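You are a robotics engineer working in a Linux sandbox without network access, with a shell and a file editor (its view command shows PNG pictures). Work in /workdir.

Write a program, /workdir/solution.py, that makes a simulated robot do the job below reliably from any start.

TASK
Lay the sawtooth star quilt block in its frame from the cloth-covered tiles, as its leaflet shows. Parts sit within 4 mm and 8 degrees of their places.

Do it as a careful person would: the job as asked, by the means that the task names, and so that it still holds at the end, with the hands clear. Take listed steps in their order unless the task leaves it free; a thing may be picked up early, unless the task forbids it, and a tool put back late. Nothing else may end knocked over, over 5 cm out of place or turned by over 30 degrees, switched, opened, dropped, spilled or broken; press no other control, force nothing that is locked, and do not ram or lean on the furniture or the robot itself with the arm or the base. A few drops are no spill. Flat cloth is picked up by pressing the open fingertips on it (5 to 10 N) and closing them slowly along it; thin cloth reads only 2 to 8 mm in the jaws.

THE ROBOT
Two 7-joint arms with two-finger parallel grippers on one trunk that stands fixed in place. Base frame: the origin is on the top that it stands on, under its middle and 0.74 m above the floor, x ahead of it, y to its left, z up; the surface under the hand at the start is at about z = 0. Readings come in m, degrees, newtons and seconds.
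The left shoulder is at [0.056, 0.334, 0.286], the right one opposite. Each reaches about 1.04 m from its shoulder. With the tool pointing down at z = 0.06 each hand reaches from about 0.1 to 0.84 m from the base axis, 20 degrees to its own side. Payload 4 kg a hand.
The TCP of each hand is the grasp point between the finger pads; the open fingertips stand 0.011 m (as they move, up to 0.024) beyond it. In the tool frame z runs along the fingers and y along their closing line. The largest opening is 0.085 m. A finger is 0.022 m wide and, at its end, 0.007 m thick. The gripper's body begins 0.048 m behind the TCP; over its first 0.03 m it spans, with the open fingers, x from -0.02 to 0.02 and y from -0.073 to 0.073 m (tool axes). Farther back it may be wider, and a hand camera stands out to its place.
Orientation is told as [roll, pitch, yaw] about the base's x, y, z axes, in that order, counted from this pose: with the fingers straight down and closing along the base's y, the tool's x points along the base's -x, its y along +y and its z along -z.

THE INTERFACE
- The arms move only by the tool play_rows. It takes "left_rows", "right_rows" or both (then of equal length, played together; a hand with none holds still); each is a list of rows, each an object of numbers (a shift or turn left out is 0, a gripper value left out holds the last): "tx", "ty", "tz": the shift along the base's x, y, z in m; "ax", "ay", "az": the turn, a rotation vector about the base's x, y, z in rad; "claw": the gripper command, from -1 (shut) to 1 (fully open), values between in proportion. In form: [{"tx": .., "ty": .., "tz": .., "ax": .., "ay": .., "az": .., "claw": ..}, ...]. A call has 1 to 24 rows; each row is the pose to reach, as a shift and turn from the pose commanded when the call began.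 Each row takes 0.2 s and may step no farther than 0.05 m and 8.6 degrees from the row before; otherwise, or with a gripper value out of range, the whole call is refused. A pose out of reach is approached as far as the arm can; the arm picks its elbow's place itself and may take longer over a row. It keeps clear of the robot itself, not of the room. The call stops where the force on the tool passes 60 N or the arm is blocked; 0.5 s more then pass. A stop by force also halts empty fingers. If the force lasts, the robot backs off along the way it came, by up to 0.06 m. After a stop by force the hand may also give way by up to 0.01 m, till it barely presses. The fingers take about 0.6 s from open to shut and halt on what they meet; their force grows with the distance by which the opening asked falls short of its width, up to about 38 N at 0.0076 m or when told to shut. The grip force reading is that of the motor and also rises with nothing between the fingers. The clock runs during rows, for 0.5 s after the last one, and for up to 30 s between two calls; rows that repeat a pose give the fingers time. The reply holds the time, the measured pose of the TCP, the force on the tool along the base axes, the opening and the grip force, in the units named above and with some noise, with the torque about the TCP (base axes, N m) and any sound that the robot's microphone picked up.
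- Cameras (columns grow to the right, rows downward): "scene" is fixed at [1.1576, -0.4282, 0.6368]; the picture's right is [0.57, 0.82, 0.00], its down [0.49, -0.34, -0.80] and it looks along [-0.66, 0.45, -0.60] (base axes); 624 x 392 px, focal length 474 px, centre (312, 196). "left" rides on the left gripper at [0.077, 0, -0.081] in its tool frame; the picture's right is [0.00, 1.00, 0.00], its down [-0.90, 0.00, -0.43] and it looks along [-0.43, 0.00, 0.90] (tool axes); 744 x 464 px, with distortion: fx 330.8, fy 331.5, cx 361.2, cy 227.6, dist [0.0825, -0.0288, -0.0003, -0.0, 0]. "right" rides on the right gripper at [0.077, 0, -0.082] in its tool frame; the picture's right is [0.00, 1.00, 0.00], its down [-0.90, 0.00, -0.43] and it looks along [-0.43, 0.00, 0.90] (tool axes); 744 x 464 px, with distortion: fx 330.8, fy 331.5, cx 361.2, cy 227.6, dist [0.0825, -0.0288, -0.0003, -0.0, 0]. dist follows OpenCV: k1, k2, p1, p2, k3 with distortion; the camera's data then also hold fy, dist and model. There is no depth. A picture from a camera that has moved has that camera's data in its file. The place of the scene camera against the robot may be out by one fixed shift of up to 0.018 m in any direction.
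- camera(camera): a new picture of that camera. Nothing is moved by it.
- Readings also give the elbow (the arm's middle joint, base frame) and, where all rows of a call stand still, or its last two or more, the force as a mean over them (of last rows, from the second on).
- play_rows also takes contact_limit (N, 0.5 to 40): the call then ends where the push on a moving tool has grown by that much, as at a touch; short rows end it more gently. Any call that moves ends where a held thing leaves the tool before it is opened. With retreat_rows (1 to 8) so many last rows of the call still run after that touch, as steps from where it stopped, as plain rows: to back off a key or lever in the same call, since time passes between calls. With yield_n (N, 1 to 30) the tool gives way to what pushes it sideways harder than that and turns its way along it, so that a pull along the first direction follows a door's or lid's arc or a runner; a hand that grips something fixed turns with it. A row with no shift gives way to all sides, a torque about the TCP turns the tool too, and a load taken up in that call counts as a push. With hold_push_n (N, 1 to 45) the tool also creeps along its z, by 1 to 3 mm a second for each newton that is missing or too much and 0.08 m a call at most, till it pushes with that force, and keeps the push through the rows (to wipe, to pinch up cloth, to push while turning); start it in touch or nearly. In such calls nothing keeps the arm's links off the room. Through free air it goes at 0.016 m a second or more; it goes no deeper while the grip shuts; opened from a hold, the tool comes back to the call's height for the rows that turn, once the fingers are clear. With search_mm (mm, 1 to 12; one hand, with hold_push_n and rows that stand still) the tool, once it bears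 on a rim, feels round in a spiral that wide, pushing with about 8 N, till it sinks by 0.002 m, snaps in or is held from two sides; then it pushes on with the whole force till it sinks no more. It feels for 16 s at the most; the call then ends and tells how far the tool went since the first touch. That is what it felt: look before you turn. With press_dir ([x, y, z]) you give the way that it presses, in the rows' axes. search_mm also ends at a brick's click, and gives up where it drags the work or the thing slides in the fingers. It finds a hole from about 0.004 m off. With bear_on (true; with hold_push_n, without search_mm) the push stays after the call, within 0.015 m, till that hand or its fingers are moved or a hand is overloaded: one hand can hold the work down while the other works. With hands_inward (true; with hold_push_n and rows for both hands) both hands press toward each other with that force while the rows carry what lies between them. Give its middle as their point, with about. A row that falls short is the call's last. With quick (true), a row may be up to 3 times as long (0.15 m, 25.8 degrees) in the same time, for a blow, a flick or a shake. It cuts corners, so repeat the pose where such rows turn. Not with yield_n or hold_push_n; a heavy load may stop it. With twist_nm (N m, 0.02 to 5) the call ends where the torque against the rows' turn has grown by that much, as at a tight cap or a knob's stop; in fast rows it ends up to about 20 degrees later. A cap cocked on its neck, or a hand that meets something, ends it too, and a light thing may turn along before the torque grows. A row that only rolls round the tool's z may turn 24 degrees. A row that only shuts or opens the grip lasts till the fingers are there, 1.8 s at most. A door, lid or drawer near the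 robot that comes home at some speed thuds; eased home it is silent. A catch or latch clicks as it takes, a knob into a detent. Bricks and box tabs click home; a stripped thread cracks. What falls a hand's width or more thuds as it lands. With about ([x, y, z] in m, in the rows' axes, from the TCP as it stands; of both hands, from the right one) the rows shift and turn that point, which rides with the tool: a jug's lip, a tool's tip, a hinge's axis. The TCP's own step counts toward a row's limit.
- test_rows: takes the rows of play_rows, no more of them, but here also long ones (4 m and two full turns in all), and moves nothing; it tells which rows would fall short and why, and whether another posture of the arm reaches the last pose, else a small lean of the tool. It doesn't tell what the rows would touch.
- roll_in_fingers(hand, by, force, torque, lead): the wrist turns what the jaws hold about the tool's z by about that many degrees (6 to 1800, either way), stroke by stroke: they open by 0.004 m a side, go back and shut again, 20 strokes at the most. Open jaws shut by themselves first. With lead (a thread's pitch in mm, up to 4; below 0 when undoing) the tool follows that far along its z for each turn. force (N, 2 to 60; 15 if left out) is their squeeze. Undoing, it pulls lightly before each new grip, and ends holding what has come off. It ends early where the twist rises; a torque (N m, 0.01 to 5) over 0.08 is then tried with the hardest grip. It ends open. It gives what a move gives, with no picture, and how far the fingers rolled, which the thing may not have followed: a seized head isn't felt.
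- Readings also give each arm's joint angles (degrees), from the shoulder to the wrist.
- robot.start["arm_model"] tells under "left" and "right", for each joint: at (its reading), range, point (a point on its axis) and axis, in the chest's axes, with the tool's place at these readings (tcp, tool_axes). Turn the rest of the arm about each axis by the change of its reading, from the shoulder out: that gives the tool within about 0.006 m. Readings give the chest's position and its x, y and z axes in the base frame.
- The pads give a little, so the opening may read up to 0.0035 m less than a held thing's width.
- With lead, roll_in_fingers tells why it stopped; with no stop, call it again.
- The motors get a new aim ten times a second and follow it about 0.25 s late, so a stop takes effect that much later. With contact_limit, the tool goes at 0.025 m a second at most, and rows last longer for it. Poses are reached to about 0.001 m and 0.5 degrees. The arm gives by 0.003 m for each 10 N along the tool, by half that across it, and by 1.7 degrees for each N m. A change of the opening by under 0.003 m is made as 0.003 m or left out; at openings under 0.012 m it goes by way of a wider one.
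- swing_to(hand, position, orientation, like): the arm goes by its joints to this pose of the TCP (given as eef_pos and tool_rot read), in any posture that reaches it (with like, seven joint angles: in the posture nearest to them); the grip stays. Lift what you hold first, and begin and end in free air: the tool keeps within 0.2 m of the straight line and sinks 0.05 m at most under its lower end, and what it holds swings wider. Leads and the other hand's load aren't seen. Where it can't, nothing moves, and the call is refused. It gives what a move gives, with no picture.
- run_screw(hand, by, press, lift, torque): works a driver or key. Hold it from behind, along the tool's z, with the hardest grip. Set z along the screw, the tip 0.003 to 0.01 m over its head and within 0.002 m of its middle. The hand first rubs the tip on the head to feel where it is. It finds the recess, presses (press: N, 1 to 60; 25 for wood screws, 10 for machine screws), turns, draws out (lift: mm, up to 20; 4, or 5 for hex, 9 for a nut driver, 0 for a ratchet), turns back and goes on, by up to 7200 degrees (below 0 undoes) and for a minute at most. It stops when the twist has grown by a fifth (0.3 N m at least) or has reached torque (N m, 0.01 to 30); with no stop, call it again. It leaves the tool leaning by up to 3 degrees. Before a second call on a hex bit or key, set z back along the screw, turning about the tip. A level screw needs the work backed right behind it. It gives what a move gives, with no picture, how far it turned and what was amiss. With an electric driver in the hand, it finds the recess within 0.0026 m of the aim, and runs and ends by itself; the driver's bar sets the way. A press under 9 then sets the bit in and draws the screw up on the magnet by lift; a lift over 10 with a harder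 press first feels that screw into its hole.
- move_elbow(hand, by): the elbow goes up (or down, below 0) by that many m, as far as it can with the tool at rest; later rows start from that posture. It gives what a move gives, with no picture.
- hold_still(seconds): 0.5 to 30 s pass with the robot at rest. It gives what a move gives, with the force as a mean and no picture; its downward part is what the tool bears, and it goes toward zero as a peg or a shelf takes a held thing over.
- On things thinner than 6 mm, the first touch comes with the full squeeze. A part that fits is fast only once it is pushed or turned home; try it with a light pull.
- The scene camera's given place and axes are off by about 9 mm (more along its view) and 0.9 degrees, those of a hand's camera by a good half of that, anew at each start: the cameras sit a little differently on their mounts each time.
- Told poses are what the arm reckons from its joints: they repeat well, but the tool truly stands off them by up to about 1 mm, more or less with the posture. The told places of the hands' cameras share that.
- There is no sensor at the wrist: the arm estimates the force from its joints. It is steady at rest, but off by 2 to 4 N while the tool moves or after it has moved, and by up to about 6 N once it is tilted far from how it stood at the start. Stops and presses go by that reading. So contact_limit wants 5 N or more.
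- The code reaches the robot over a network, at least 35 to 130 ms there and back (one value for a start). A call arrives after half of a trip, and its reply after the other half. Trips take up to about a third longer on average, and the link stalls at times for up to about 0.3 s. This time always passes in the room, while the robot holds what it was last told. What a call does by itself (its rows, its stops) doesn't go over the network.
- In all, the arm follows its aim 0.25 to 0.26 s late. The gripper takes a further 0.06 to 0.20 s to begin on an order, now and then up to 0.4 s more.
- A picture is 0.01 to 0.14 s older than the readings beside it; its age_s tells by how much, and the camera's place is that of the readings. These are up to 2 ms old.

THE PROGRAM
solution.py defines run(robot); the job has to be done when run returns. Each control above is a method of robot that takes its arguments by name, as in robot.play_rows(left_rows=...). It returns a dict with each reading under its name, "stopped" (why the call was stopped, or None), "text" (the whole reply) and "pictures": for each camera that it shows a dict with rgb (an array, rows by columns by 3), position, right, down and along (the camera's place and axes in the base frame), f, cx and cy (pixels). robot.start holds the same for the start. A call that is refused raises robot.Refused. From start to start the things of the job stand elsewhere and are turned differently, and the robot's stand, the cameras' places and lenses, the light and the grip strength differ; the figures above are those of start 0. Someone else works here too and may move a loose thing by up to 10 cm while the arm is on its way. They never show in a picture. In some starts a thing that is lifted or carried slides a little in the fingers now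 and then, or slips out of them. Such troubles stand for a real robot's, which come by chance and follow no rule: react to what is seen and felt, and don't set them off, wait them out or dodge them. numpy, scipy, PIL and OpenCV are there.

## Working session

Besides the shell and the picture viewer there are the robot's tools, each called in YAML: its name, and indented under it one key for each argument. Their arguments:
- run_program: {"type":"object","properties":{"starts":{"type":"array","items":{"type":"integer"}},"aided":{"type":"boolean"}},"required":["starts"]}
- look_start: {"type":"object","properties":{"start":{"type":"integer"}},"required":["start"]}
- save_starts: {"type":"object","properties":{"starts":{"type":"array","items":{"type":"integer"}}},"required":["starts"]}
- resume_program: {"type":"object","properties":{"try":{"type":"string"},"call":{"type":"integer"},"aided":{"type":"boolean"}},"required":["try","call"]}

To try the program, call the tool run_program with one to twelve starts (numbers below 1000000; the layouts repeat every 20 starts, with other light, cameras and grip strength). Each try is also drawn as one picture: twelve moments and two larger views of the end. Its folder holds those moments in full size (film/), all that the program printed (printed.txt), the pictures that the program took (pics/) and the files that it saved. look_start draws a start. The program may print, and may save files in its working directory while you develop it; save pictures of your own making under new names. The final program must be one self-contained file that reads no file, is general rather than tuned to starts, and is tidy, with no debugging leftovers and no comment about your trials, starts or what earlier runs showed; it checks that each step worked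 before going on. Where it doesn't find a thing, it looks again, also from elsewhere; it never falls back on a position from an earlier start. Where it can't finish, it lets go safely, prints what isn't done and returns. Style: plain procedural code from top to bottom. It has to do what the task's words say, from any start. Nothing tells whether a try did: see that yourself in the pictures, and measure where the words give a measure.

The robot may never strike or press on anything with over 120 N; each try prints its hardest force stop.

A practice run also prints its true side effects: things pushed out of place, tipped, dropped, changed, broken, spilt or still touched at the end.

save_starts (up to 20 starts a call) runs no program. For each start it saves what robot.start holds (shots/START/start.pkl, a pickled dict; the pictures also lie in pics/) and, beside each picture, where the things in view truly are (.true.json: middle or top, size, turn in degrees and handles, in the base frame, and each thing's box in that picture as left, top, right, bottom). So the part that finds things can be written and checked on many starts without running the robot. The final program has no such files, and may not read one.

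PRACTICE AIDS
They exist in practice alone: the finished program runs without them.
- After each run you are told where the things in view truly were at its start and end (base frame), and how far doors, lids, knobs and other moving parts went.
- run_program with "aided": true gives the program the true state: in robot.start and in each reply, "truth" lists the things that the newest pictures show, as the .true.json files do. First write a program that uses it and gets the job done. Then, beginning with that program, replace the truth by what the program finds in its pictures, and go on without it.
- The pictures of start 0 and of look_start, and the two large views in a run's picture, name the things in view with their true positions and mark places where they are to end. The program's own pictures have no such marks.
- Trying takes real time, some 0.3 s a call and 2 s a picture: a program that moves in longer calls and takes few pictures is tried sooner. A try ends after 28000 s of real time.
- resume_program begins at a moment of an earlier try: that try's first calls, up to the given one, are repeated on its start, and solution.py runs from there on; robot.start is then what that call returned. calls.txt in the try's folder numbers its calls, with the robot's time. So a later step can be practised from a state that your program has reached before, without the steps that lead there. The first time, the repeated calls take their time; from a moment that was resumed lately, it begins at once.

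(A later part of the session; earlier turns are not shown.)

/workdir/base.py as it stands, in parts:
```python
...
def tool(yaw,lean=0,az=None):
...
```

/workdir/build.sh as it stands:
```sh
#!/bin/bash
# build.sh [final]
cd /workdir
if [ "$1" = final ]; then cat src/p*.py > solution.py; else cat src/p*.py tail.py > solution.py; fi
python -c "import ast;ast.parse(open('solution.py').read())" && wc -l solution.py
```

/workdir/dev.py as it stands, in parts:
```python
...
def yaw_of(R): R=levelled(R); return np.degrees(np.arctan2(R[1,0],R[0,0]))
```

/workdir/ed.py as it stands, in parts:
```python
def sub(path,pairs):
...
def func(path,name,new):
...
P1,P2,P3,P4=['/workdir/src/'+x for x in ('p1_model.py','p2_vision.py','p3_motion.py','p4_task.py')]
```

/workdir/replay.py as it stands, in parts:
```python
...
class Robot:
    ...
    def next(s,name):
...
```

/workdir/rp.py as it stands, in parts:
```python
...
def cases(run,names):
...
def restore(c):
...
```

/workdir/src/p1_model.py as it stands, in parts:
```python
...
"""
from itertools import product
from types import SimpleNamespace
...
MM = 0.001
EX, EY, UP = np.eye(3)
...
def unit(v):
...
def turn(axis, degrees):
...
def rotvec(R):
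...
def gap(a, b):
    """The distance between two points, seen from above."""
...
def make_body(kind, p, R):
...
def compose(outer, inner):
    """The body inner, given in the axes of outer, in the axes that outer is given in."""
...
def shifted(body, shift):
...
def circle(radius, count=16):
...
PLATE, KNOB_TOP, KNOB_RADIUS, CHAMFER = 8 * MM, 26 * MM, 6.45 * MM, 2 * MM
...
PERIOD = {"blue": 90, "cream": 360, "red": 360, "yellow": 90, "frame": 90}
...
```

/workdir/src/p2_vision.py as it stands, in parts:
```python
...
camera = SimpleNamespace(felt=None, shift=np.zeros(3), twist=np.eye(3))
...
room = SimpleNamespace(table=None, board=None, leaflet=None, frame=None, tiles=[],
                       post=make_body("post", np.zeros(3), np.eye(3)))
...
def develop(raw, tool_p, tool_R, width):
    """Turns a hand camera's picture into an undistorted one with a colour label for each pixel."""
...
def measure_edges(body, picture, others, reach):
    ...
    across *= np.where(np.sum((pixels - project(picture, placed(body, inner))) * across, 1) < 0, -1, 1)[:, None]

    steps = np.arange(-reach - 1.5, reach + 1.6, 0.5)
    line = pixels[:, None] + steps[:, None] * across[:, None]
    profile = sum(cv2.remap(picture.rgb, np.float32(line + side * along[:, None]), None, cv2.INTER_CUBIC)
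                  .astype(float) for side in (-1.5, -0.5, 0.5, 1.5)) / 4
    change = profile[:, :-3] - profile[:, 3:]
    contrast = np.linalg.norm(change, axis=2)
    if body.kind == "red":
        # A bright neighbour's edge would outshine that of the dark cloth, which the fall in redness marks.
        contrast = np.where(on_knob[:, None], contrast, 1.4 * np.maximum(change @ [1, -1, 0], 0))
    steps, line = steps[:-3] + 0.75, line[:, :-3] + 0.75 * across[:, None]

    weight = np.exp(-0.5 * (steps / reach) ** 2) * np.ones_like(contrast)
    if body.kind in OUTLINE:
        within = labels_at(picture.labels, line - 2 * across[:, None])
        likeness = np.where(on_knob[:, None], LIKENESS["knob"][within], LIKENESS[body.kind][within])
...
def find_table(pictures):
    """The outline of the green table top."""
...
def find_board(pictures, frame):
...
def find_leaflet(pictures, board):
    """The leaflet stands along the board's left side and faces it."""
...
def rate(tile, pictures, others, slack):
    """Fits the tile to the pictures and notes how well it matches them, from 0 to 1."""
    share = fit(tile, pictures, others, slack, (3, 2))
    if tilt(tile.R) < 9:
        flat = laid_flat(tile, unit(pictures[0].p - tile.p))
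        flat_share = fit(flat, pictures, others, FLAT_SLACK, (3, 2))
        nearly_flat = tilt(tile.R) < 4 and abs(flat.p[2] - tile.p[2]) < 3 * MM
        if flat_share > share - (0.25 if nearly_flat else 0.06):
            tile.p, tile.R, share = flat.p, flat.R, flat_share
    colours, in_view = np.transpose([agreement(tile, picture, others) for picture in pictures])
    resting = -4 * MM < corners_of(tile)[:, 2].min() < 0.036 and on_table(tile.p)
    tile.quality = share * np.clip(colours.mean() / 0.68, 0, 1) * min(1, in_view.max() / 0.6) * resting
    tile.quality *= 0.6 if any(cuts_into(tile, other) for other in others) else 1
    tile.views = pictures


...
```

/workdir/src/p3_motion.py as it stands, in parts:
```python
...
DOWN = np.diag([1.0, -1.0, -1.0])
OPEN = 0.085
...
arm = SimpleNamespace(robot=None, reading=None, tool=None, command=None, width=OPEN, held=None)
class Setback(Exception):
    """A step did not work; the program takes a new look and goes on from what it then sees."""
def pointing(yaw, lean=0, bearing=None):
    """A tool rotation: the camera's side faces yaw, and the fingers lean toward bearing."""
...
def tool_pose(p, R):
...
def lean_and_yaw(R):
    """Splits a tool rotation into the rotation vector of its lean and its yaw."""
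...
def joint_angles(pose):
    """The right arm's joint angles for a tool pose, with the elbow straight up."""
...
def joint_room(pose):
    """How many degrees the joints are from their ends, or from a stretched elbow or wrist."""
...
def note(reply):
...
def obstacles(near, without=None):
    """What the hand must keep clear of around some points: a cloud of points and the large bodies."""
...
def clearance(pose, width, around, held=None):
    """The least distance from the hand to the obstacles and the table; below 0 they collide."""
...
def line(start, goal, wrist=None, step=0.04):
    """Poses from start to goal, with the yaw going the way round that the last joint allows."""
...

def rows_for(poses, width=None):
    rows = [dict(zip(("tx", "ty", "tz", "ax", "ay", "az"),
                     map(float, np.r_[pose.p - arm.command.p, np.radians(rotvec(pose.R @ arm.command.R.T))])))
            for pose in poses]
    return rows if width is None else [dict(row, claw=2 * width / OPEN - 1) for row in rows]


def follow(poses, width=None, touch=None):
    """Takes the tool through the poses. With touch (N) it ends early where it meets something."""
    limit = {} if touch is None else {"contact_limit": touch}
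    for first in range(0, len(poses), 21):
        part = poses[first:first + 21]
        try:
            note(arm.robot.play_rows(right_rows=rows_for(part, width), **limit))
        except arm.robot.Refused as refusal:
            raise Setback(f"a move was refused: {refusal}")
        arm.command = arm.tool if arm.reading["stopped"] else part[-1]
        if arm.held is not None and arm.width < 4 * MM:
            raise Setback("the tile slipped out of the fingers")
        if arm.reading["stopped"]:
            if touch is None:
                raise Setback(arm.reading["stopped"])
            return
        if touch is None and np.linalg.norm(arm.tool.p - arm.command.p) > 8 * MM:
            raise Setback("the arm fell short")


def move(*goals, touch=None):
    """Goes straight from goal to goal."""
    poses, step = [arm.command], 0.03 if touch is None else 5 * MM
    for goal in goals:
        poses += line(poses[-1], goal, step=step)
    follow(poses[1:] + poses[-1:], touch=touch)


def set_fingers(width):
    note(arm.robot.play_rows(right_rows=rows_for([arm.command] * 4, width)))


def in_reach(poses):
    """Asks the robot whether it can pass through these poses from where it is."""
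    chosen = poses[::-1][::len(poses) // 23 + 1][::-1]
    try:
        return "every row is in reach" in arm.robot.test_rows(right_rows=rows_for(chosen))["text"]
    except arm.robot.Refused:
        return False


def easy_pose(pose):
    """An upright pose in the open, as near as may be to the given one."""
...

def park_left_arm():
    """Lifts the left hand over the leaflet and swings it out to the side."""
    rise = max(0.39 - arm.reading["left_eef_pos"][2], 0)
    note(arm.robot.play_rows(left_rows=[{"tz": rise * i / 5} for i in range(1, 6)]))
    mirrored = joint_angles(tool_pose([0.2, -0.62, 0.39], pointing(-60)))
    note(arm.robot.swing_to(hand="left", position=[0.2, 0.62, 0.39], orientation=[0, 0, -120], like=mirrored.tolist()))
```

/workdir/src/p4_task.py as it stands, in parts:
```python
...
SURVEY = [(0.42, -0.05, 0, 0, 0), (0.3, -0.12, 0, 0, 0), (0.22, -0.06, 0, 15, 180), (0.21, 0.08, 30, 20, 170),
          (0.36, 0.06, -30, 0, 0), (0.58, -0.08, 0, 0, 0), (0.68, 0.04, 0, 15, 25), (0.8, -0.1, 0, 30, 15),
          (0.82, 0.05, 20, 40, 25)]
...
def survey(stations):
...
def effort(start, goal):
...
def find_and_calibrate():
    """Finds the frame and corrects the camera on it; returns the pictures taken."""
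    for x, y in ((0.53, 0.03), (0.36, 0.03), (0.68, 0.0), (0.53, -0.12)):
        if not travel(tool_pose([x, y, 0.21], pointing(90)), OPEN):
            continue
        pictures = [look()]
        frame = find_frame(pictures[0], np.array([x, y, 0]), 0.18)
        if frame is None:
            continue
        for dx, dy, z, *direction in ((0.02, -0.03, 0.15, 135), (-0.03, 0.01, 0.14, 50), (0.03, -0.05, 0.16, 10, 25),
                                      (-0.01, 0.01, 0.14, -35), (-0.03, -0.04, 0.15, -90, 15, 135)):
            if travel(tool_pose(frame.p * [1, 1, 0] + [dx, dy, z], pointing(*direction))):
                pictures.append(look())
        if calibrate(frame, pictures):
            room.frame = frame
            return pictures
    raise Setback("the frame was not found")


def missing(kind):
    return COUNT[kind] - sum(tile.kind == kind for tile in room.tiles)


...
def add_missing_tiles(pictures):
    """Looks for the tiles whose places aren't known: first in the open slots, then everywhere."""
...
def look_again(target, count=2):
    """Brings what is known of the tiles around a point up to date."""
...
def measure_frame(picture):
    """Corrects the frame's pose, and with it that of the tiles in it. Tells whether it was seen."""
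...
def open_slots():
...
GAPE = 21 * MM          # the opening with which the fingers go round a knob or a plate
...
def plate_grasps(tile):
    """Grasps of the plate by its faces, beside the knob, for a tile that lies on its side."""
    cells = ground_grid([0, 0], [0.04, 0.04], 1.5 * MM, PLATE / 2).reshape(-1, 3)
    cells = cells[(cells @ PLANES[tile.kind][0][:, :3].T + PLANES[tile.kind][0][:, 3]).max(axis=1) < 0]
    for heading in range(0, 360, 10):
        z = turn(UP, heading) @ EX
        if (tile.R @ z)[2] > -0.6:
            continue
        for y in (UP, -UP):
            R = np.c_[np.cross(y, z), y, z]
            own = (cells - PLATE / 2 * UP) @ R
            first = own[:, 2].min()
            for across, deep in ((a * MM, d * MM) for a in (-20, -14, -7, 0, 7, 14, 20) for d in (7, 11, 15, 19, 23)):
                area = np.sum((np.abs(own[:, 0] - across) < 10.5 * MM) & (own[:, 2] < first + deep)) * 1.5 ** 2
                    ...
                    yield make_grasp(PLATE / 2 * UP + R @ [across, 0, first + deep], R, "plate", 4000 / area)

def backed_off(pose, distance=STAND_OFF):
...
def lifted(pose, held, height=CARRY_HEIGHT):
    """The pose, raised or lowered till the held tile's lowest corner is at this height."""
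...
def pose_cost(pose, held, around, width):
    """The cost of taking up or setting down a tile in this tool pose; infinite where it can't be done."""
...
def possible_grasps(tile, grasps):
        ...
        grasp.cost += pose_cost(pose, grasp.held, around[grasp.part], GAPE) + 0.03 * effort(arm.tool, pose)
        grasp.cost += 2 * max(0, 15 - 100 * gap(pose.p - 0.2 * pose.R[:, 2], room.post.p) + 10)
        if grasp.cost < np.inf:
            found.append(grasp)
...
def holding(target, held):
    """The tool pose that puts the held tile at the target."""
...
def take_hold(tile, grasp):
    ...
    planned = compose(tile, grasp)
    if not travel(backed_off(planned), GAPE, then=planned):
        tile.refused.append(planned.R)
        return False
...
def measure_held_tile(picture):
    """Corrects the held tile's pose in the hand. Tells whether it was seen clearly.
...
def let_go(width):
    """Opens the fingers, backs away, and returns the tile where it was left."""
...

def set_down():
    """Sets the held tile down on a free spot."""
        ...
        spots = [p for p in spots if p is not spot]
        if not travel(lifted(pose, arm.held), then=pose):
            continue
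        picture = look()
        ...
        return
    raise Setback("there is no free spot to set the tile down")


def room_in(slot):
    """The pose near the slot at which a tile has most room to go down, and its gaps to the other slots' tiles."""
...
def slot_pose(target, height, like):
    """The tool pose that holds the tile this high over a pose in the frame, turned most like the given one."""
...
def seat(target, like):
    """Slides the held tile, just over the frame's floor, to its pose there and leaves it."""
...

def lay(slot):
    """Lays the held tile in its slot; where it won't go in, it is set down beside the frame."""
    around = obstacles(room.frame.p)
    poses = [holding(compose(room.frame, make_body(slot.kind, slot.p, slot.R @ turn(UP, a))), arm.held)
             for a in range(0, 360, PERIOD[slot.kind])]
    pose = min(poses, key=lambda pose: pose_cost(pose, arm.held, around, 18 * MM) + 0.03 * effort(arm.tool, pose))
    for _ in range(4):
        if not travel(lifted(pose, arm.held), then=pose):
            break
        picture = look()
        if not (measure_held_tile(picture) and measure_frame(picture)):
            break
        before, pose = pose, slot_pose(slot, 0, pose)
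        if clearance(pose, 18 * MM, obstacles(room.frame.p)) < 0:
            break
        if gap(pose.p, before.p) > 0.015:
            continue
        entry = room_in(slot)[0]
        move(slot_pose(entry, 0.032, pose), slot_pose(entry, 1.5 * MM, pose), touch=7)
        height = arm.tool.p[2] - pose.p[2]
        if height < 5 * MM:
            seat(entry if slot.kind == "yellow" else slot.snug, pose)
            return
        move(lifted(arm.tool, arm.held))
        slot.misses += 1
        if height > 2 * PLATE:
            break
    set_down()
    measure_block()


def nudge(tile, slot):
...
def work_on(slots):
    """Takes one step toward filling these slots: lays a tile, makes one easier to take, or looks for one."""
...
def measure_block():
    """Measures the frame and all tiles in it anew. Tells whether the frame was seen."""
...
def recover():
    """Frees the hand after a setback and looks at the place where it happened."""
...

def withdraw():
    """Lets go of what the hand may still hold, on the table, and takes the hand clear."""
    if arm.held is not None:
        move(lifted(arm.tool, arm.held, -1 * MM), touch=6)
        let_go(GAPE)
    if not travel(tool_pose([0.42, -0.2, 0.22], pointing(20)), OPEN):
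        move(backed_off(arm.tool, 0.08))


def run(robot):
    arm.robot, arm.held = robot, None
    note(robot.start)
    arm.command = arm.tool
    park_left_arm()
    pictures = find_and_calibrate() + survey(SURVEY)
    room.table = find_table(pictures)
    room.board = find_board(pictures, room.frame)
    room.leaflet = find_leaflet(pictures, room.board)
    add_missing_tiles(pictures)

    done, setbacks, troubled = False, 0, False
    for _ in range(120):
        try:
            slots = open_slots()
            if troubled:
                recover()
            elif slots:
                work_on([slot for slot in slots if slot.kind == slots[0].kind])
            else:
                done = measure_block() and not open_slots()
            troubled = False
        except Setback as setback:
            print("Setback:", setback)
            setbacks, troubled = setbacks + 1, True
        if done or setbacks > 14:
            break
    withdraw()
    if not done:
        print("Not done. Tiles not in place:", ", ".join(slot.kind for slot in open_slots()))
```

```bash
cd /workdir; python t21.py 008_start0 78 81 | cut -c1-260; python t21.py 008_start5 285 288 | cut -c1-260; sed -n 108,122p runs/008_start0/log.txt | cut -c1-200; sed -n 628,640p runs/008_start5/log.txt | cut -c1-200; cat > t34.py <<'E'
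exec(open('rp.py').read())
c=[c for c in cases('008_start0',['set_down']) if c['n']==319][0]; restore(c); arm.command=arm.tool; arm.width=0.009
goal=tool_pose([0.49,-0.177,0.108],pointing(-20)); start=arm.command
around=obstacles(np.linspace(start.p,goal.p,6).tolist())
for g in (goal,easy_pose(start),easy_pose(goal)):
    print(g.p); 
    for p in [start]+line(start,g)[:8]: print('  ',p.p.round(3),round(joint_room(p)),joint_angles(p).round(),round(clearance(p,arm.width,around,arm.held)*1e3,1))
print(room.leaflet.p,yaw_of(room.leaflet.R))
E
python t34.py
```

```text
78 camera  {'camera': 'right'} 
79 play_rows 13 {'tx': 0.0008, 'ty': -0.0008, 'tz': -0.0502, 'ax': 0.0005, 'ay': 0.0004, 'az': -0.008} {'contact_limit': 8}
      107.0 [0.2653, 0.1187, 0.0435] [-0.1, -0.1, -23.7] [0.1, -0.8, 2.3] 0.0207 [59.3, 44.1, -9.6, 95.6, 10.3, 41.3, 82.3] None 
80 play_rows 4 {'tx': 0.0, 'ty': 0.0, 'tz': 0.0, 'ax': 0.0, 'ay': 0.0, 'az': 0.0, 'claw': -1.0} {}
      108.6 [0.2653, 0.1187, 0.0435] [-0.1, -0.1, -23.7] [0.0, -0.8, 2.3] 0.0 [59.3, 44.1, -9.6, 95.6, 10.3, 41.3, 82.3] None 
81 play_rows 4 {'tx': 0.0, 'ty': 0.0, 'tz': 0.0, 'ax': 0.0, 'ay': 0.0, 'az': 0.0, 'claw': -0.5059} {}
      110.2 [0.2653, 0.1188, 0.0435] [-0.1, -0.1, -23.7] [0.0, -0.8, 2.2] 0.0207 [59.3, 44.1, -9.6, 95.6, 10.3, 41.3, 82.3] None 
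285 camera  {'camera': 'right'} 
286 play_rows 13 {'tx': -0.0006, 'ty': -0.0003, 'tz': -0.0501, 'ax': 0.0002, 'ay': 0.0003, 'az': 0.0006} {'contact_limit': 8}
      398.9 [0.3224, 0.0332, 0.0439] [0.2, 0.0, -166.3] [1.4, 1.6, 0.6] 0.0205 [48.4, 40.0, -8.5, 105.1, 9.6, 35.7, -49.0] None 
287 play_rows 4 {'tx': 0.0, 'ty': 0.0, 'tz': 0.0, 'ax': 0.0, 'ay': 0.0, 'az': 0.0, 'claw': -1.0} {}
      400.4 [0.3224, 0.0332, 0.0439] [0.2, 0.0, -166.3] [1.4, 1.5, 0.6] 0.0 [48.3, 40.0, -8.5, 105.1, 9.6, 35.6, -49.0] None 
288 play_rows 4 {'tx': 0.0, 'ty': 0.0, 'tz': 0.0, 'ax': 0.0, 'ay': 0.0, 'az': 0.0, 'claw': -0.5059} {}
      402.2 [0.3225, 0.0332, 0.0439] [0.2, 0.0, -166.3] [1.3, 1.6, 0.6] 0.0208 [48.3, 40.0, -8.5, 105.1, 9.6, 35.6, -49.0] None 
[   99.7 n  75 pic 21]     < seat None  cpu0.1
[   99.7 n  75 pic 21]   < lay None  cpu0.3
[   99.7 n  75 pic 21] < work_on None  cpu1.5
[   99.7 n  75 pic 21] > work_on [blue(-57.0,-57.0,7.0 yaw0.0 tilt0.0),blue(57.0,57.0,7.0 yaw180.0 tilt0.0)]
[   99.7 n  75 pic 21]   > crowding_tile [blue(-57.0,-57.0,7.0 yaw0.0 tilt0.0),blue(57.0,57.0,7.0 yaw180.0 tilt0.0)]
[   99.7 n  75 pic 21]   < crowding_tile None  cpu0.0
[   99.7 n  75 pic 21]   > plan_laying blue(264.5,119.8,8.1 yaw36.6 tilt0.0 q0.89) [blue(-57.0,-57.0,7.0 yaw0.0 tilt0.0),blue(57.0,57.0,7.0 yaw180.0 tilt0.0)]
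[   99.7 n  75 pic 21]   < plan_laying [tool(0.0,0.0,36.1 yaw120 lean0),blue(-57.0,-57.0,7.0 yaw0.0 tilt0.0)]  cpu1.0
[   99.7 n  75 pic 21]   > take_hold blue(264.5,119.8,8.1 yaw36.6 tilt0.0 q0.89) tool(0.0,0.0,36.1 yaw120 lean0)
[   99.7 n  75 pic 21]     > travel tool(264.5,119.8,94.2 yaw157 lean0) 0.021
[  103.7 n  77 pic 21]     < travel True tool(263.9,120.2,94.3 yaw156 lean0) cpu0.0
[  103.7 n  78 pic 22]     > move tool(265.2,119.1,74.1 yaw156 lean0) tool(265.2,119.1,44.1 yaw156 lean0)
[  107.0 n  79 pic 22]     < move None tool(265.3,118.7,43.5 yaw156 lean0) F[0.1, -0.8, 2.3] cpu0.0
[  108.6 n  80 pic 22]   ! take_hold Setback: the fingers did not shut on the tile as they should
[  108.6 n  80 pic 22] ! work_on Setback: the fingers did not shut on the tile as they should
[  391.5 n 282 pic 64] < work_on None  cpu1.5
[  391.5 n 282 pic 64] > work_on [red(-26.9,-49.1,7.0 yaw-90.0 tilt0.0),red(49.1,-26.9,7.0 yaw0.0 tilt0.0),red(26.9,49.1,7.0 yaw90.0 tilt0.0),red(-49.1,26.9,7.0 yaw180.0 tilt0.0)..7]
[  391.5 n 282 pic 64]   > crowding_tile [red(-26.9,-49.1,7.0 yaw-90.0 tilt0.0),red(49.1,-26.9,7.0 yaw0.0 tilt0.0),red(26.9,49.1,7.0 yaw90.0 tilt0.0),red(-49.1,26.9,7.0 yaw180.0 tilt0.0)..7]
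[  391.5 n 282 pic 64]   < crowding_tile None  cpu0.0
[  391.5 n 282 pic 64]   > plan_laying red(323.0,33.3,8.1 yaw13.9 tilt0.0 q0.93) [red(-26.9,-49.1,7.0 yaw-90.0 tilt0.0),red(49.1,-26.9,7.0 yaw0.0 tilt0.0),red(26.9,49.1,7.0 yaw90.0 tilt0.0),red(-49.1,
[  391.5 n 282 pic 64]   < plan_laying [tool(0.0,0.0,36.1 yaw0 lean0),red(-49.1,-26.9,7.0 yaw90.0 tilt0.0)]  cpu1.5
[  391.5 n 282 pic 64]   > take_hold red(323.0,33.3,8.1 yaw13.9 tilt0.0 q0.93) tool(0.0,0.0,36.1 yaw0 lean0)
[  391.5 n 282 pic 64]     > travel tool(323.0,33.3,94.2 yaw14 lean0) 0.021
[  395.4 n 284 pic 64]     < travel True tool(322.6,33.1,94.3 yaw14 lean0) cpu0.0
[  395.4 n 285 pic 65]     > move tool(322.4,32.9,74.1 yaw14 lean0) tool(322.4,32.9,44.1 yaw14 lean0)
[  398.9 n 286 pic 65]     < move None tool(322.4,33.2,43.9 yaw14 lean0) F[1.4, 1.6, 0.6] cpu0.0
[  400.4 n 287 pic 65]   ! take_hold Setback: the fingers did not shut on the tile as they should
[  400.4 n 287 pic 65] ! work_on Setback: the fingers did not shut on the tile as they should
[ 0.49  -0.177  0.108]
   [0.079 0.165 0.103] 33 [100.  36.   0. 102.  32.  41. -33.] 10.9
   [0.104 0.145 0.103] 30 [ 97.  34.   0. 106.  31.  38. -36.] -6.8
   [0.128 0.125 0.104] 27 [ 93.  32.   0. 110.  30.  35. -39.] -16.8
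   [0.152 0.105 0.104] 25 [ 89.  30.   0. 114.  29.  33. -41.] -20.4
   [0.176 0.084 0.104] 22 [ 84.  28.   0. 116.  28.  30. -42.] -21.8
   [0.2   0.064 0.104] 21 [ 79.  27.   0. 119.  25.  29. -42.] 1.7
   [0.224 0.044 0.105] 19 [ 74.  25.   0. 120.  23.  27. -41.] 30.0
   [0.248 0.024 0.105] 18 [ 68.  25.   0. 121.  19.  26. -39.] 30.0
   [0.273 0.004 0.105] 18 [ 63.  24.   0. 122.  15.  26. -37.] 30.0
[0.3  0.02 0.14]
   [0.079 0.165 0.103] 33 [100.  36.   0. 102.  32.  41. -33.] 10.9
   [0.098 0.153 0.106] 31 [ 97.  34.   0. 104.  29.  39. -34.] 1.5
   [0.116 0.141 0.109] 30 [ 94.  32.   0. 106.  27.  38. -34.] -2.8
   [0.135 0.129 0.112] 29 [ 90.  31.   0. 108.  24.  37. -34.] -2.7
   [0.153 0.117 0.115] 29 [ 86.  30.   0. 109.  21.  37. -34.] 1.7
   [0.171 0.105 0.118] 29 [ 83.  29.   0. 110.  17.  37. -33.] 12.2
   [0.19  0.092 0.122] 29 [ 79.  28.   0. 110.  14.  37. -32.] 29.9
   [0.208 0.08  0.125] 30 [ 75.  27.   0. 110.  11.  38. -32.] 30.0
   [0.226 0.068 0.128] 31 [ 71.  27.   0. 110.   8.  39. -31.] 30.0
[ 0.49  -0.177  0.14 ]
   [0.079 0.165 0.103] 33 [100.  36.   0. 102.  32.  41. -33.] 10.9
   [0.104 0.145 0.105] 30 [ 97.  33.   0. 106.  31.  38. -36.] -6.5
   [0.128 0.125 0.107] 28 [ 93.  31.   0. 110.  30.  36. -39.] -17.1
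   [0.152 0.105 0.11 ] 25 [ 89.  29.   0. 113.  29.  33. -40.] -21.4
   [0.176 0.084 0.112] 24 [ 84.  27.   0. 116.  27.  32. -41.] -21.8
   [0.2   0.064 0.114] 22 [ 79.  25.   0. 118.  24.  30. -41.] 1.7
   [0.224 0.044 0.116] 21 [ 74.  24.   0. 120.  21.  29. -40.] 30.0
   [0.248 0.024 0.118] 21 [ 68.  23.   0. 120.  18.  29. -38.] 30.0
   [0.273 0.004 0.12 ] 21 [ 63.  22.   0. 121.  14.  29. -36.] 30.0
[0.5405 0.2084 0.    ] -0.06864890985685983
```

```bash
cd /workdir; python - <<'E'
exec(open('ed.py').read())
func(P3,'look','''
def ask(control, **arguments):
    """Calls one of the robot's controls and returns its reply."""
    try:
        return getattr(arm.robot, control)(**arguments)
    except arm.robot.Refused as refusal:
        raise Setback(f"{control} was refused: {refusal}") from None


def look():
    return develop(ask("camera", camera="right")["pictures"]["right"], arm.tool.p, arm.tool.R, arm.width)
''')
func(P3,'line','''
def line(start, goal, step=0.04):
    """Poses from start to goal, with the yaw going the way round that the last joint allows."""
    (lean0, yaw0), (lean1, yaw1) = lean_and_yaw(start.R), lean_and_yaw(goal.R)
    q0, q1 = joint_angles(start), joint_angles(goal)
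    wrist = arm.reading["right_joint angles"][6] if start is arm.command else q0[6]
    yaw1 += 360 * np.round((q1[6] + q1[0] - q0[0] - wrist - yaw1 + yaw0) / 360)
    turning = abs(yaw1 - yaw0) + np.linalg.norm(lean1 - lean0)
    count = int(max(np.linalg.norm(goal.p - start.p) / step, turning / 7.8)) + 1
    return [tool_pose(start.p + (goal.p - start.p) * f,
                      turn(lean0 + (lean1 - lean0) * f, 1) @ turn(UP, yaw0 + (yaw1 - yaw0) * f) @ DOWN)
            for f in np.arange(1, count + 1) / count]
''')
func(P3,'rows_for','''
def rows_for(poses, width=None):
    """The rows that lead through the poses; their turns go on counting past half a circle."""
    rows, before = [], np.zeros(3)
    for pose in poses:
        short = rotvec(pose.R @ arm.command.R.T)
        before = min((short, short - 360 * unit(short)), key=lambda v: np.linalg.norm(v - before))
        values = np.r_[pose.p - arm.command.p, np.radians(before)].tolist()
        rows.append(dict(zip(("tx", "ty", "tz", "ax", "ay", "az"), values)))
    return rows if width is None else [dict(row, claw=2 * width / OPEN - 1) for row in rows]
''')
sub(P3,[("""        try:
            note(arm.robot.play_rows(right_rows=rows_for(part, width), **limit))
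        except arm.robot.Refused as refusal:
            raise Setback(f"a move was refused: {refusal}")
""","""        note(ask("play_rows", right_rows=rows_for(part, width), **limit))
"""),
("note(arm.robot.play_rows(right_rows=rows_for([arm.command] * 4, width)))","note(ask(\"play_rows\", right_rows=rows_for([arm.command] * 4, width)))"),
("""    try:
        return "every row is in reach" in arm.robot.test_rows(right_rows=rows_for(chosen))["text"]
    except arm.robot.Refused:
""","""    try:
        return "every row is in reach" in ask("test_rows", right_rows=rows_for(chosen))["text"]
    except Setback:
"""),
("line(poses[-1], goal, step=step)","line(poses[-1], goal, step)"),
])
func(P3,'routes','''
def routes(start, goal, width, held):
    """Collision-free ways between two poses, those with the fewest stops first."""
    easy = [easy_pose(start), easy_pose(goal)]
    around = obstacles(np.r_[np.linspace(start.p, goal.p, 6), [pose.p for pose in easy]])
    needed = min(8 * MM, *(clearance(pose, width, around, held) - 1 * MM for pose in (start, goal)))
    room_needed = min(0, joint_room(start) - 3)
    legs = {}

    def leg(a, b):
        if (id(a), id(b)) not in legs:
            poses = line(a, b)
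            clear = all(joint_room(pose) > room_needed and clearance(pose, width, around, held) > needed
                        for pose in poses)
            legs[id(a), id(b)] = poses if clear else []
        return legs[id(a), id(b)]

    # Either end may be left upward, ahead or to the right.
    exits = [[[]] + [[shifted(end, shift)] for shift in ([0, 0, 0.04], [0.15, 0, 0.02], [0, -0.1, 0.02])]
             for end in (start, goal)]
    ways = [[start, *out, *between, *into, goal]
            for between, out, into in product(([], easy[1:], easy[:1], easy), *exits)]
    for way in sorted(ways, key=len):
        if all(leg(a, b) for a, b in zip(way, way[1:])):
            yield [pose for a, b in zip(way, way[1:]) for pose in leg(a, b)]
''')
func(P3,'travel','''
def travel(goal, width=None, then=()):
    """Goes to the goal by a clear way, if from there the poses then are in reach too. Tells whether it did."""
    if joint_room(goal) < 0:
        return False
    for poses in islice(routes(arm.command, goal, max(arm.width, width or 0), arm.held), 10):
        if in_reach(poses, then):
            follow(poses + [goal], width)
            # In free air the tool stands where it is commanded, which keeps the reckoning from drifting.
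            trust = 1 if np.linalg.norm(arm.tool.p - goal.p) > 1.5 * MM else 0.15
            arm.command = tool_pose(goal.p + trust * (arm.tool.p - goal.p),
                                    turn(rotvec(arm.tool.R @ goal.R.T), trust) @ goal.R)
            return True
    return False
''')
sub(P3,[('''def in_reach(poses):
    """Asks the robot whether it can pass through these poses from where it is."""
    chosen = poses[::-1][::len(poses) // 23 + 1][::-1]
''','''def in_reach(way, then):
    """Asks the robot whether it can go this way from where it is, and on through the poses then."""
    chosen = way[::-1][::len(way) // 21 + 1][::-1] + list(then)
'''),
("""note(arm.robot.play_rows(left_rows=[{"tz": rise * i / 5} for i in range(1, 6)]))""","""note(ask("play_rows", left_rows=[{"tz": rise * i / 5} for i in range(1, 6)]))"""),
("""    note(arm.robot.swing_to(hand="left", position=[0.2, 0.62, 0.39], orientation=[0, 0, -120], like=mirrored.tolist()))""",
"""    note(ask("swing_to", hand="left", position=[0.2, 0.62, 0.39], orientation=[0, 0, -120], like=mirrored.tolist()))"""),
])
sub(P1,[("from itertools import product","from itertools import islice, product")])
sub(P4,[("""    if not travel(backed_off(planned), GAPE, then=planned):
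""","""    raised = lifted(planned, grasp.held)
    way_out = any(routes(raised, easy_pose(raised), 2 * KNOB_RADIUS, grasp.held))
    if not (way_out and travel(backed_off(planned), GAPE, then=[planned, raised])):
"""),
("""        if not travel(lifted(pose, arm.held), then=pose):
            continue""","""        if not travel(lifted(pose, arm.held), then=[pose]):
            continue"""),
("""(tile.R @ z)[2] > -0.6""","""(tile.R @ z)[2] > -0.47"""),
])
func(P4,'lay','''
def lay(slot):
    """Lays the held tile in its slot; where it won't go in, it is set down beside the frame."""
    around = obstacles(room.frame.p)
    poses = [holding(compose(room.frame, make_body(slot.kind, slot.p, slot.R @ turn(UP, a))), arm.held)
             for a in range(0, 360, PERIOD[slot.kind])]
    poses.sort(key=lambda pose: pose_cost(pose, arm.held, around, 18 * MM) + 0.03 * effort(arm.tool, pose))
    pose = next((pose for pose in poses if travel(lifted(pose, arm.held), then=[pose])), None)
    for _ in range(0 if pose is None else 3):
        picture = look()
        if not (measure_held_tile(picture) and measure_frame(picture)):
            break
        before, pose = pose, slot_pose(slot, 0, pose)
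        if clearance(pose, 18 * MM, obstacles(room.frame.p)) < 0:
            break
        if gap(pose.p, before.p) < 0.015:
            entry = room_in(slot)[0]
            move(slot_pose(entry, 0.032, pose), slot_pose(entry, 1.5 * MM, pose), touch=7)
            height = arm.tool.p[2] - pose.p[2]
            if height < 5 * MM:
                seat(entry if slot.kind == "yellow" else slot.snug, pose)
                return
            move(lifted(arm.tool, arm.held))
            slot.misses += 1
            if height > 2 * PLATE:
                break
        if not travel(lifted(pose, arm.held), then=[pose]):
            break
    set_down()
    measure_block()
''')
E
grep -n "then=" src/*.py
```

```text
src/p3_motion.py:215:def travel(goal, width=None, then=()):
src/p4_task.py:322:    if not (way_out and travel(backed_off(planned), GAPE, then=[planned, raised])):
src/p4_task.py:409:        if not travel(lifted(pose, arm.held), then=[pose]):
src/p4_task.py:478:    pose = next((pose for pose in poses if travel(lifted(pose, arm.held), then=[pose])), None)
src/p4_task.py:497:        if not travel(lifted(pose, arm.held), then=[pose]):
```

```bash
cd /workdir; python - <<'E'
exec(open('ed.py').read())
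func(P3,'park_left_arm','''
def park_left_arm():
    """Lifts the left hand over the leaflet and swings it out to the side."""
    rise = max(0.39 - arm.reading["left_eef_pos"][2], 0)
    note(ask("play_rows", left_rows=[{"tz": rise * i / 6} for i in range(1, 7)]))
    mirrored = joint_angles(tool_pose([0.2, -0.62, 0.39], pointing(-60)))
    note(ask("swing_to", hand="left", position=[0.2, 0.62, 0.39], orientation=[0, 0, -120], like=mirrored.tolist()))
    if arm.reading["left_eef_pos"][1] < 0.5:
        raise Setback("the left arm is still in the way")
''')
sub(P4,[("""        pictures = [look()]
        frame = find_frame""","""        camera.felt, camera.shift, camera.twist = None, np.zeros(3), np.eye(3)
        pictures = [look()]
        frame = find_frame"""),
("""    raise Setback("there is no free spot to set the tile down")
""","""    put_down_here()
    look_again(arm.tool.p)
"""),
('''def set_down():''','''def put_down_here():
    """Lowers the held tile till it touches what lies below, and leaves it there."""
    move(lifted(arm.tool, arm.held, -1 * MM), touch=6)
    let_go(GAPE)


def set_down():'''),
("""        grasp.cost += 2 * max(0, 15 - 100 * gap(pose.p - 0.2 * pose.R[:, 2], room.post.p) + 10)
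""","""        grasp.cost += 200 * max(0, 0.25 - gap(backed_off(pose, 0.2).p, room.post.p))
"""),
('''def missing(kind):''','''def get_bearings():
    """Finds the frame, the table, the board, the leaflet and the tiles."""
    pictures = find_and_calibrate() + survey(SURVEY)
    room.table = find_table(pictures)
    room.board = find_board(pictures, room.frame)
    room.leaflet = find_leaflet(pictures, room.board)
    add_missing_tiles(pictures)


def missing(kind):'''),
])
func(P4,'withdraw','''
def withdraw():
    """Lets go of what the hand may still hold and takes the hand clear."""
    try:
        if arm.held is not None:
            put_down_here()
        if not travel(tool_pose([0.42, -0.2, 0.22], pointing(20)), OPEN):
            move(backed_off(arm.tool, 0.08))
    except Setback as setback:
        print("The hand could not be taken clear:", setback)
''')
func(P4,'run','''
def run(robot):
    arm.robot = robot
    note(robot.start)
    arm.command = arm.tool

    done, troubled, setbacks = False, False, 0
    for _ in range(120):
        try:
            slots = open_slots()
            if room.leaflet is None:
                park_left_arm()
                get_bearings()
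            elif troubled:
                recover()
            elif slots:
                work_on([slot for slot in slots if slot.kind == slots[0].kind])
            else:
                done = measure_block() and not open_slots()
            troubled = False
        except Setback as setback:
            print("Setback:", setback)
            troubled, setbacks = True, setbacks + 1
        if done or setbacks > 20:
            break

    withdraw()
    if not done:
        unlaid = ", ".join(slot.kind for slot in open_slots())
        print(f"Not done. Tiles not in place: {unlaid}." if unlaid else "Not done: the block could not be checked.")
''')
E
cat > t34.py <<'E'
exec(open('rp.py').read())
c=[c for c in cases('008_start0',['set_down']) if c['n']==319][0]; restore(c); arm.command=arm.tool; arm.width=0.009; arm.reading={'right_joint angles':[0]*6+[-33]}
goal=tool_pose([0.49,-0.177,0.108],pointing(-20)); start=arm.command
t=time.time()
for r in routes(start,goal,0.009,arm.held): print(len(r),r[3].p,round(time.time()-t,2))
print([np.round(np.degrees(r['az'])) for r in rows_for([tool_pose(start.p,turn(UP,a)@start.R) for a in range(0,340,20)])])
E
python t34.py; ./build.sh; timeout 280 python t9.py 0,2,4 2>&1 | tail -12 | cut -c1-200
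```

```text
21 [0.2294 0.1649 0.123 ] 0.04
22 [0.2294 0.1649 0.123 ] 0.08
25 [0.2294 0.1649 0.123 ] 0.11
24 [0.2294 0.1649 0.123 ] 0.13
22 [0.2294 0.1649 0.123 ] 0.16
23 [0.2294 0.1649 0.123 ] 0.18
23 [0.2294 0.1649 0.123 ] 0.18
29 [0.2294 0.1649 0.123 ] 0.18
27 [0.2294 0.1649 0.123 ] 0.19
24 [0.2294 0.1649 0.123 ] 0.19
30 [0.2294 0.1649 0.123 ] 0.21
28 [0.2294 0.1649 0.123 ] 0.22
24 [0.2294 0.1649 0.123 ] 0.23
25 [0.2294 0.1649 0.123 ] 0.23
31 [0.2294 0.1649 0.123 ] 0.23
29 [0.2294 0.1649 0.123 ] 0.23
[np.float64(0.0), np.float64(20.0), np.float64(40.0), np.float64(60.0), np.float64(80.0), np.float64(100.0), np.float64(120.0), np.float64(140.0), np.float64(160.0), np.float64(180.0), np.float64(200.0), np.float64(220.0), np.float64(240.0), np.float64(260.0), np.float64(280.0), np.float64(300.0), np.float64(320.0)]
1804 solution.py
  File "/workdir/src/p2_vision.py", line 527, in identify
    rate(tile, views, others, slack_of(3, 3, 8, 8))
    ~~~~^^^^^^^^^^^^^^^^^^^^^^^^^^^^^^^^^^^^^^^^^^^
  File "/workdir/src/p2_vision.py", line 490, in rate
    flat = laid_flat(tile, unit(pictures[0].p - tile.p))
  File "/workdir/src/p2_vision.py", line 483, in laid_flat
    return make_body(tile.kind, tile.p + way * (ground_height(tile.p) - tile.p[2]) / way[2], levelled(tile.R))
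                                                ~~~~~~~~~~~~~^^^^^^^^
  File "/workdir/src/p2_vision.py", line 478, in ground_height
    return BOARD_TOP if np.all(np.abs((p - room.board.p) @ room.board.R)[:2] < BOARD_HALF) else 0.0
                                           ^^^^^^^^^^^^
AttributeError: 'NoneType' object has no attribute 'p'
```

```bash
cd /workdir; cat t9.py | head -30
```

```text
from dev import *
import sys
names={'large square tile':'yellow','small square tile':'blue','small triangle tile':'red','large triangle tile':'cream'}
out=[]
for st in map(int,sys.argv[1].split(',')):
    s,P=load(st); c,fr,bo,le=pickle.load(open(f'v/cal{st}.pkl','rb')); camera.__dict__.update(c.__dict__)
    for p in P: aim(p)
    T={}
    for x in s:
        for t in x['truth']:
            if t['name'] in names: T[tuple(t['centre'][:2])]=t
    room.table=find_table(P); room.frame=fr; B=[fr,le]; t0=time.time(); line=[]
    for kind in ('yellow','red','blue','cream'):
        F=find_tiles(kind,COUNT[kind],P,B); B+=F[:COUNT[kind]]
        for b in F:
            c=placed(b,(CORNERS[kind].min(0)+CORNERS[kind].max(0))/2)
            t=min((t for t in T.values() if names[t['name']]==kind),key=lambda t:gap(t['centre'],c))
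            e=(c-t['centre'])*1e3; dy=(np.degrees(np.arctan2(b.R[1,0],b.R[0,0]))-t['yaw']+PERIOD[kind]/2)%PERIOD[kind]-PERIOD[kind]/2
            bad=np.linalg.norm(e)>2 or abs(tilt(b.R)-t['tilt'])>3 or (t['tilt']==0 and abs(dy)>2) or b.quality<.65
            if np.linalg.norm(e)>40 and kind=='red' and b.quality>.75: continue
            if bad: print('  ',kind,b.p,'q',round(b.quality,2),'tilt',round(tilt(b.R)),t['tilt'],'e',e.round(1),round(dy,1),len(b.views)); out+=[draw(v,[b],3,box=(b.p,300)) for v in (b.views*2)[:2]]
            else: line.append([np.linalg.norm(e),abs(tilt(b.R)-t['tilt']),b.quality])
        if len(F)!=COUNT[kind]: print('  COUNT',kind,len(F))
    print(st,round(time.time()-t0,1),len(line),np.mean(line,0),np.max(line,0))
    pickle.dump([make_body(b.kind,b.p,b.R) for b in B],open(f'v/bodies{st}.pkl','wb'))
if out: mont(out[:36],'v/a.png',6)
```

```bash
cd /workdir; sed -i 's/room.frame=fr; B=/room.frame=fr; room.board=bo; B=/' t9.py; (timeout 400 python t9.py 0,2,4 > v/o1.txt 2>&1 & timeout 400 python t9.py 11,12,18 > v/o2.txt 2>&1; wait); cut -c1-200 v/o1.txt v/o2.txt
```

```text
   red [0.5753 0.1872 0.0139] q 0.5 tilt 99 0 e [244.  160.9  -1.3] 146.5 3
0 17.2 15 [0.8988 0.0717 0.9061] [1.5794 0.6198 0.9681]
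   red [0.0936 0.1634 0.0126] q 0.68 tilt 117 90 e [ 3.2 -1.3 -2.8] -24.1 3
   cream [0.8134 0.0498 0.0115] q 0.88 tilt 2 0 e [ 0.6 -0.1  3.4] 0.2 3
2 14.3 13 [0.7172 0.0989 0.8946] [1.3955 1.2789 0.9871]
   red [0.5516 0.1829 0.0055] q 0.91 tilt 20 23 e [-0.2  0.6  0.2] 2.7 4
4 4.9 14 [0.8752 0.0312 0.9045] [1.4637 0.42   0.9725]
11 5.5 15 [0.4531 0.0526 0.918 ] [0.7322 0.5105 0.9644]
   red [0.1144 0.0782 0.006 ] q 0.79 tilt 19 23 e [ 0.3 -0.4 -0.2] 0.3 3
12 8.3 14 [0.6416 0.1097 0.8846] [1.5018 1.2431 0.9657]
   red [0.4432 0.1848 0.0135] q 0.51 tilt 99 85 e [-0.6  3.2  0.1] -0.7 4
   cream [0.8567 0.1734 0.0081] q 0.98 tilt 12 12 e [-0.1 -0.8  2.6] 0.4 3
18 13.8 13 [0.6269 0.0001 0.8879] [1.2479 0.0002 0.9529]
```

```bash
cd /workdir; sed -i 's/    if body.kind == "red":$/    if body.kind == "red" and tilt(body.R) < 40:/' src/p2_vision.py; (timeout 400 python t9.py 0,2 > v/o1.txt 2>&1 & timeout 400 python t9.py 12,18 > v/o2.txt 2>&1; wait); cut -c1-200 v/o1.txt v/o2.txt; timeout 200 python t9.py 0,2,18 >/dev/null
```

```text
0 10.9 15 [0.9726 0.0582 0.9076] [1.7632 0.6198 0.9681]
   cream [0.8134 0.0498 0.0115] q 0.88 tilt 2 0 e [ 0.6 -0.1  3.4] 0.2 3
2 8.9 14 [0.7221 0.129  0.8977] [1.3955 1.2789 0.9871]
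   red [0.1144 0.0782 0.006 ] q 0.79 tilt 19 23 e [ 0.3 -0.4 -0.2] 0.3 3
12 7.6 14 [0.5914 0.0331 0.8985] [1.2385 0.1732 0.9657]
   cream [0.8567 0.1734 0.0081] q 0.98 tilt 12 12 e [-0.1 -0.8  2.6] 0.4 3
18 8.5 14 [0.6332 0.078  0.8884] [1.2479 1.0912 0.9529]
```

View /workdir/v/a.png

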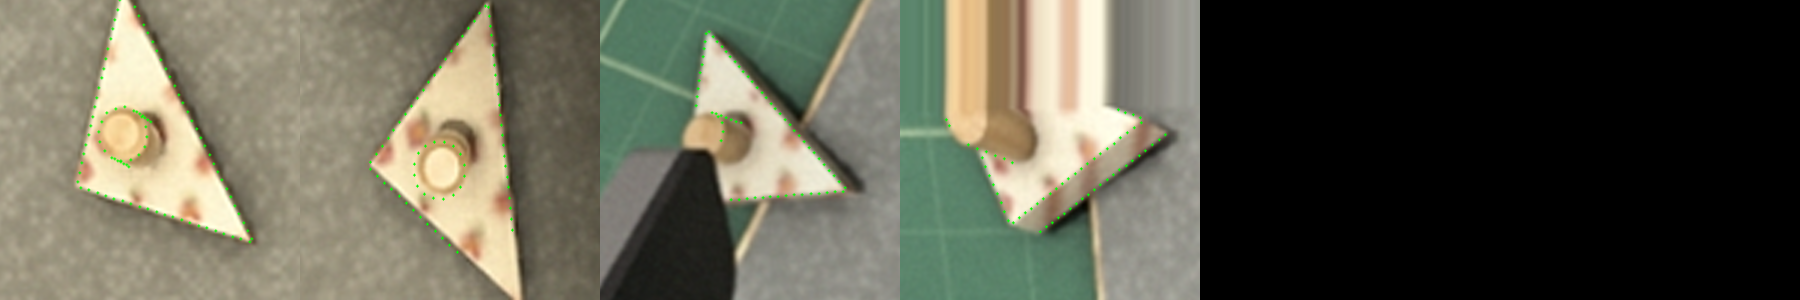

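```bash
cd /workdir; sed -i 's/abs(flat.p\[2\] - tile.p\[2\]) < 3 \* MM/abs(flat.p[2] - tile.p[2]) < 5 * MM/' src/p2_vision.py; sed -i 's/^        # A bright neighbour.s edge would outshine.*/        # A bright neighbour would outshine the dark cloth, whose edge is where the redness falls./' src/p2_vision.py; ./build.sh
```

```text
1804 solution.py
```

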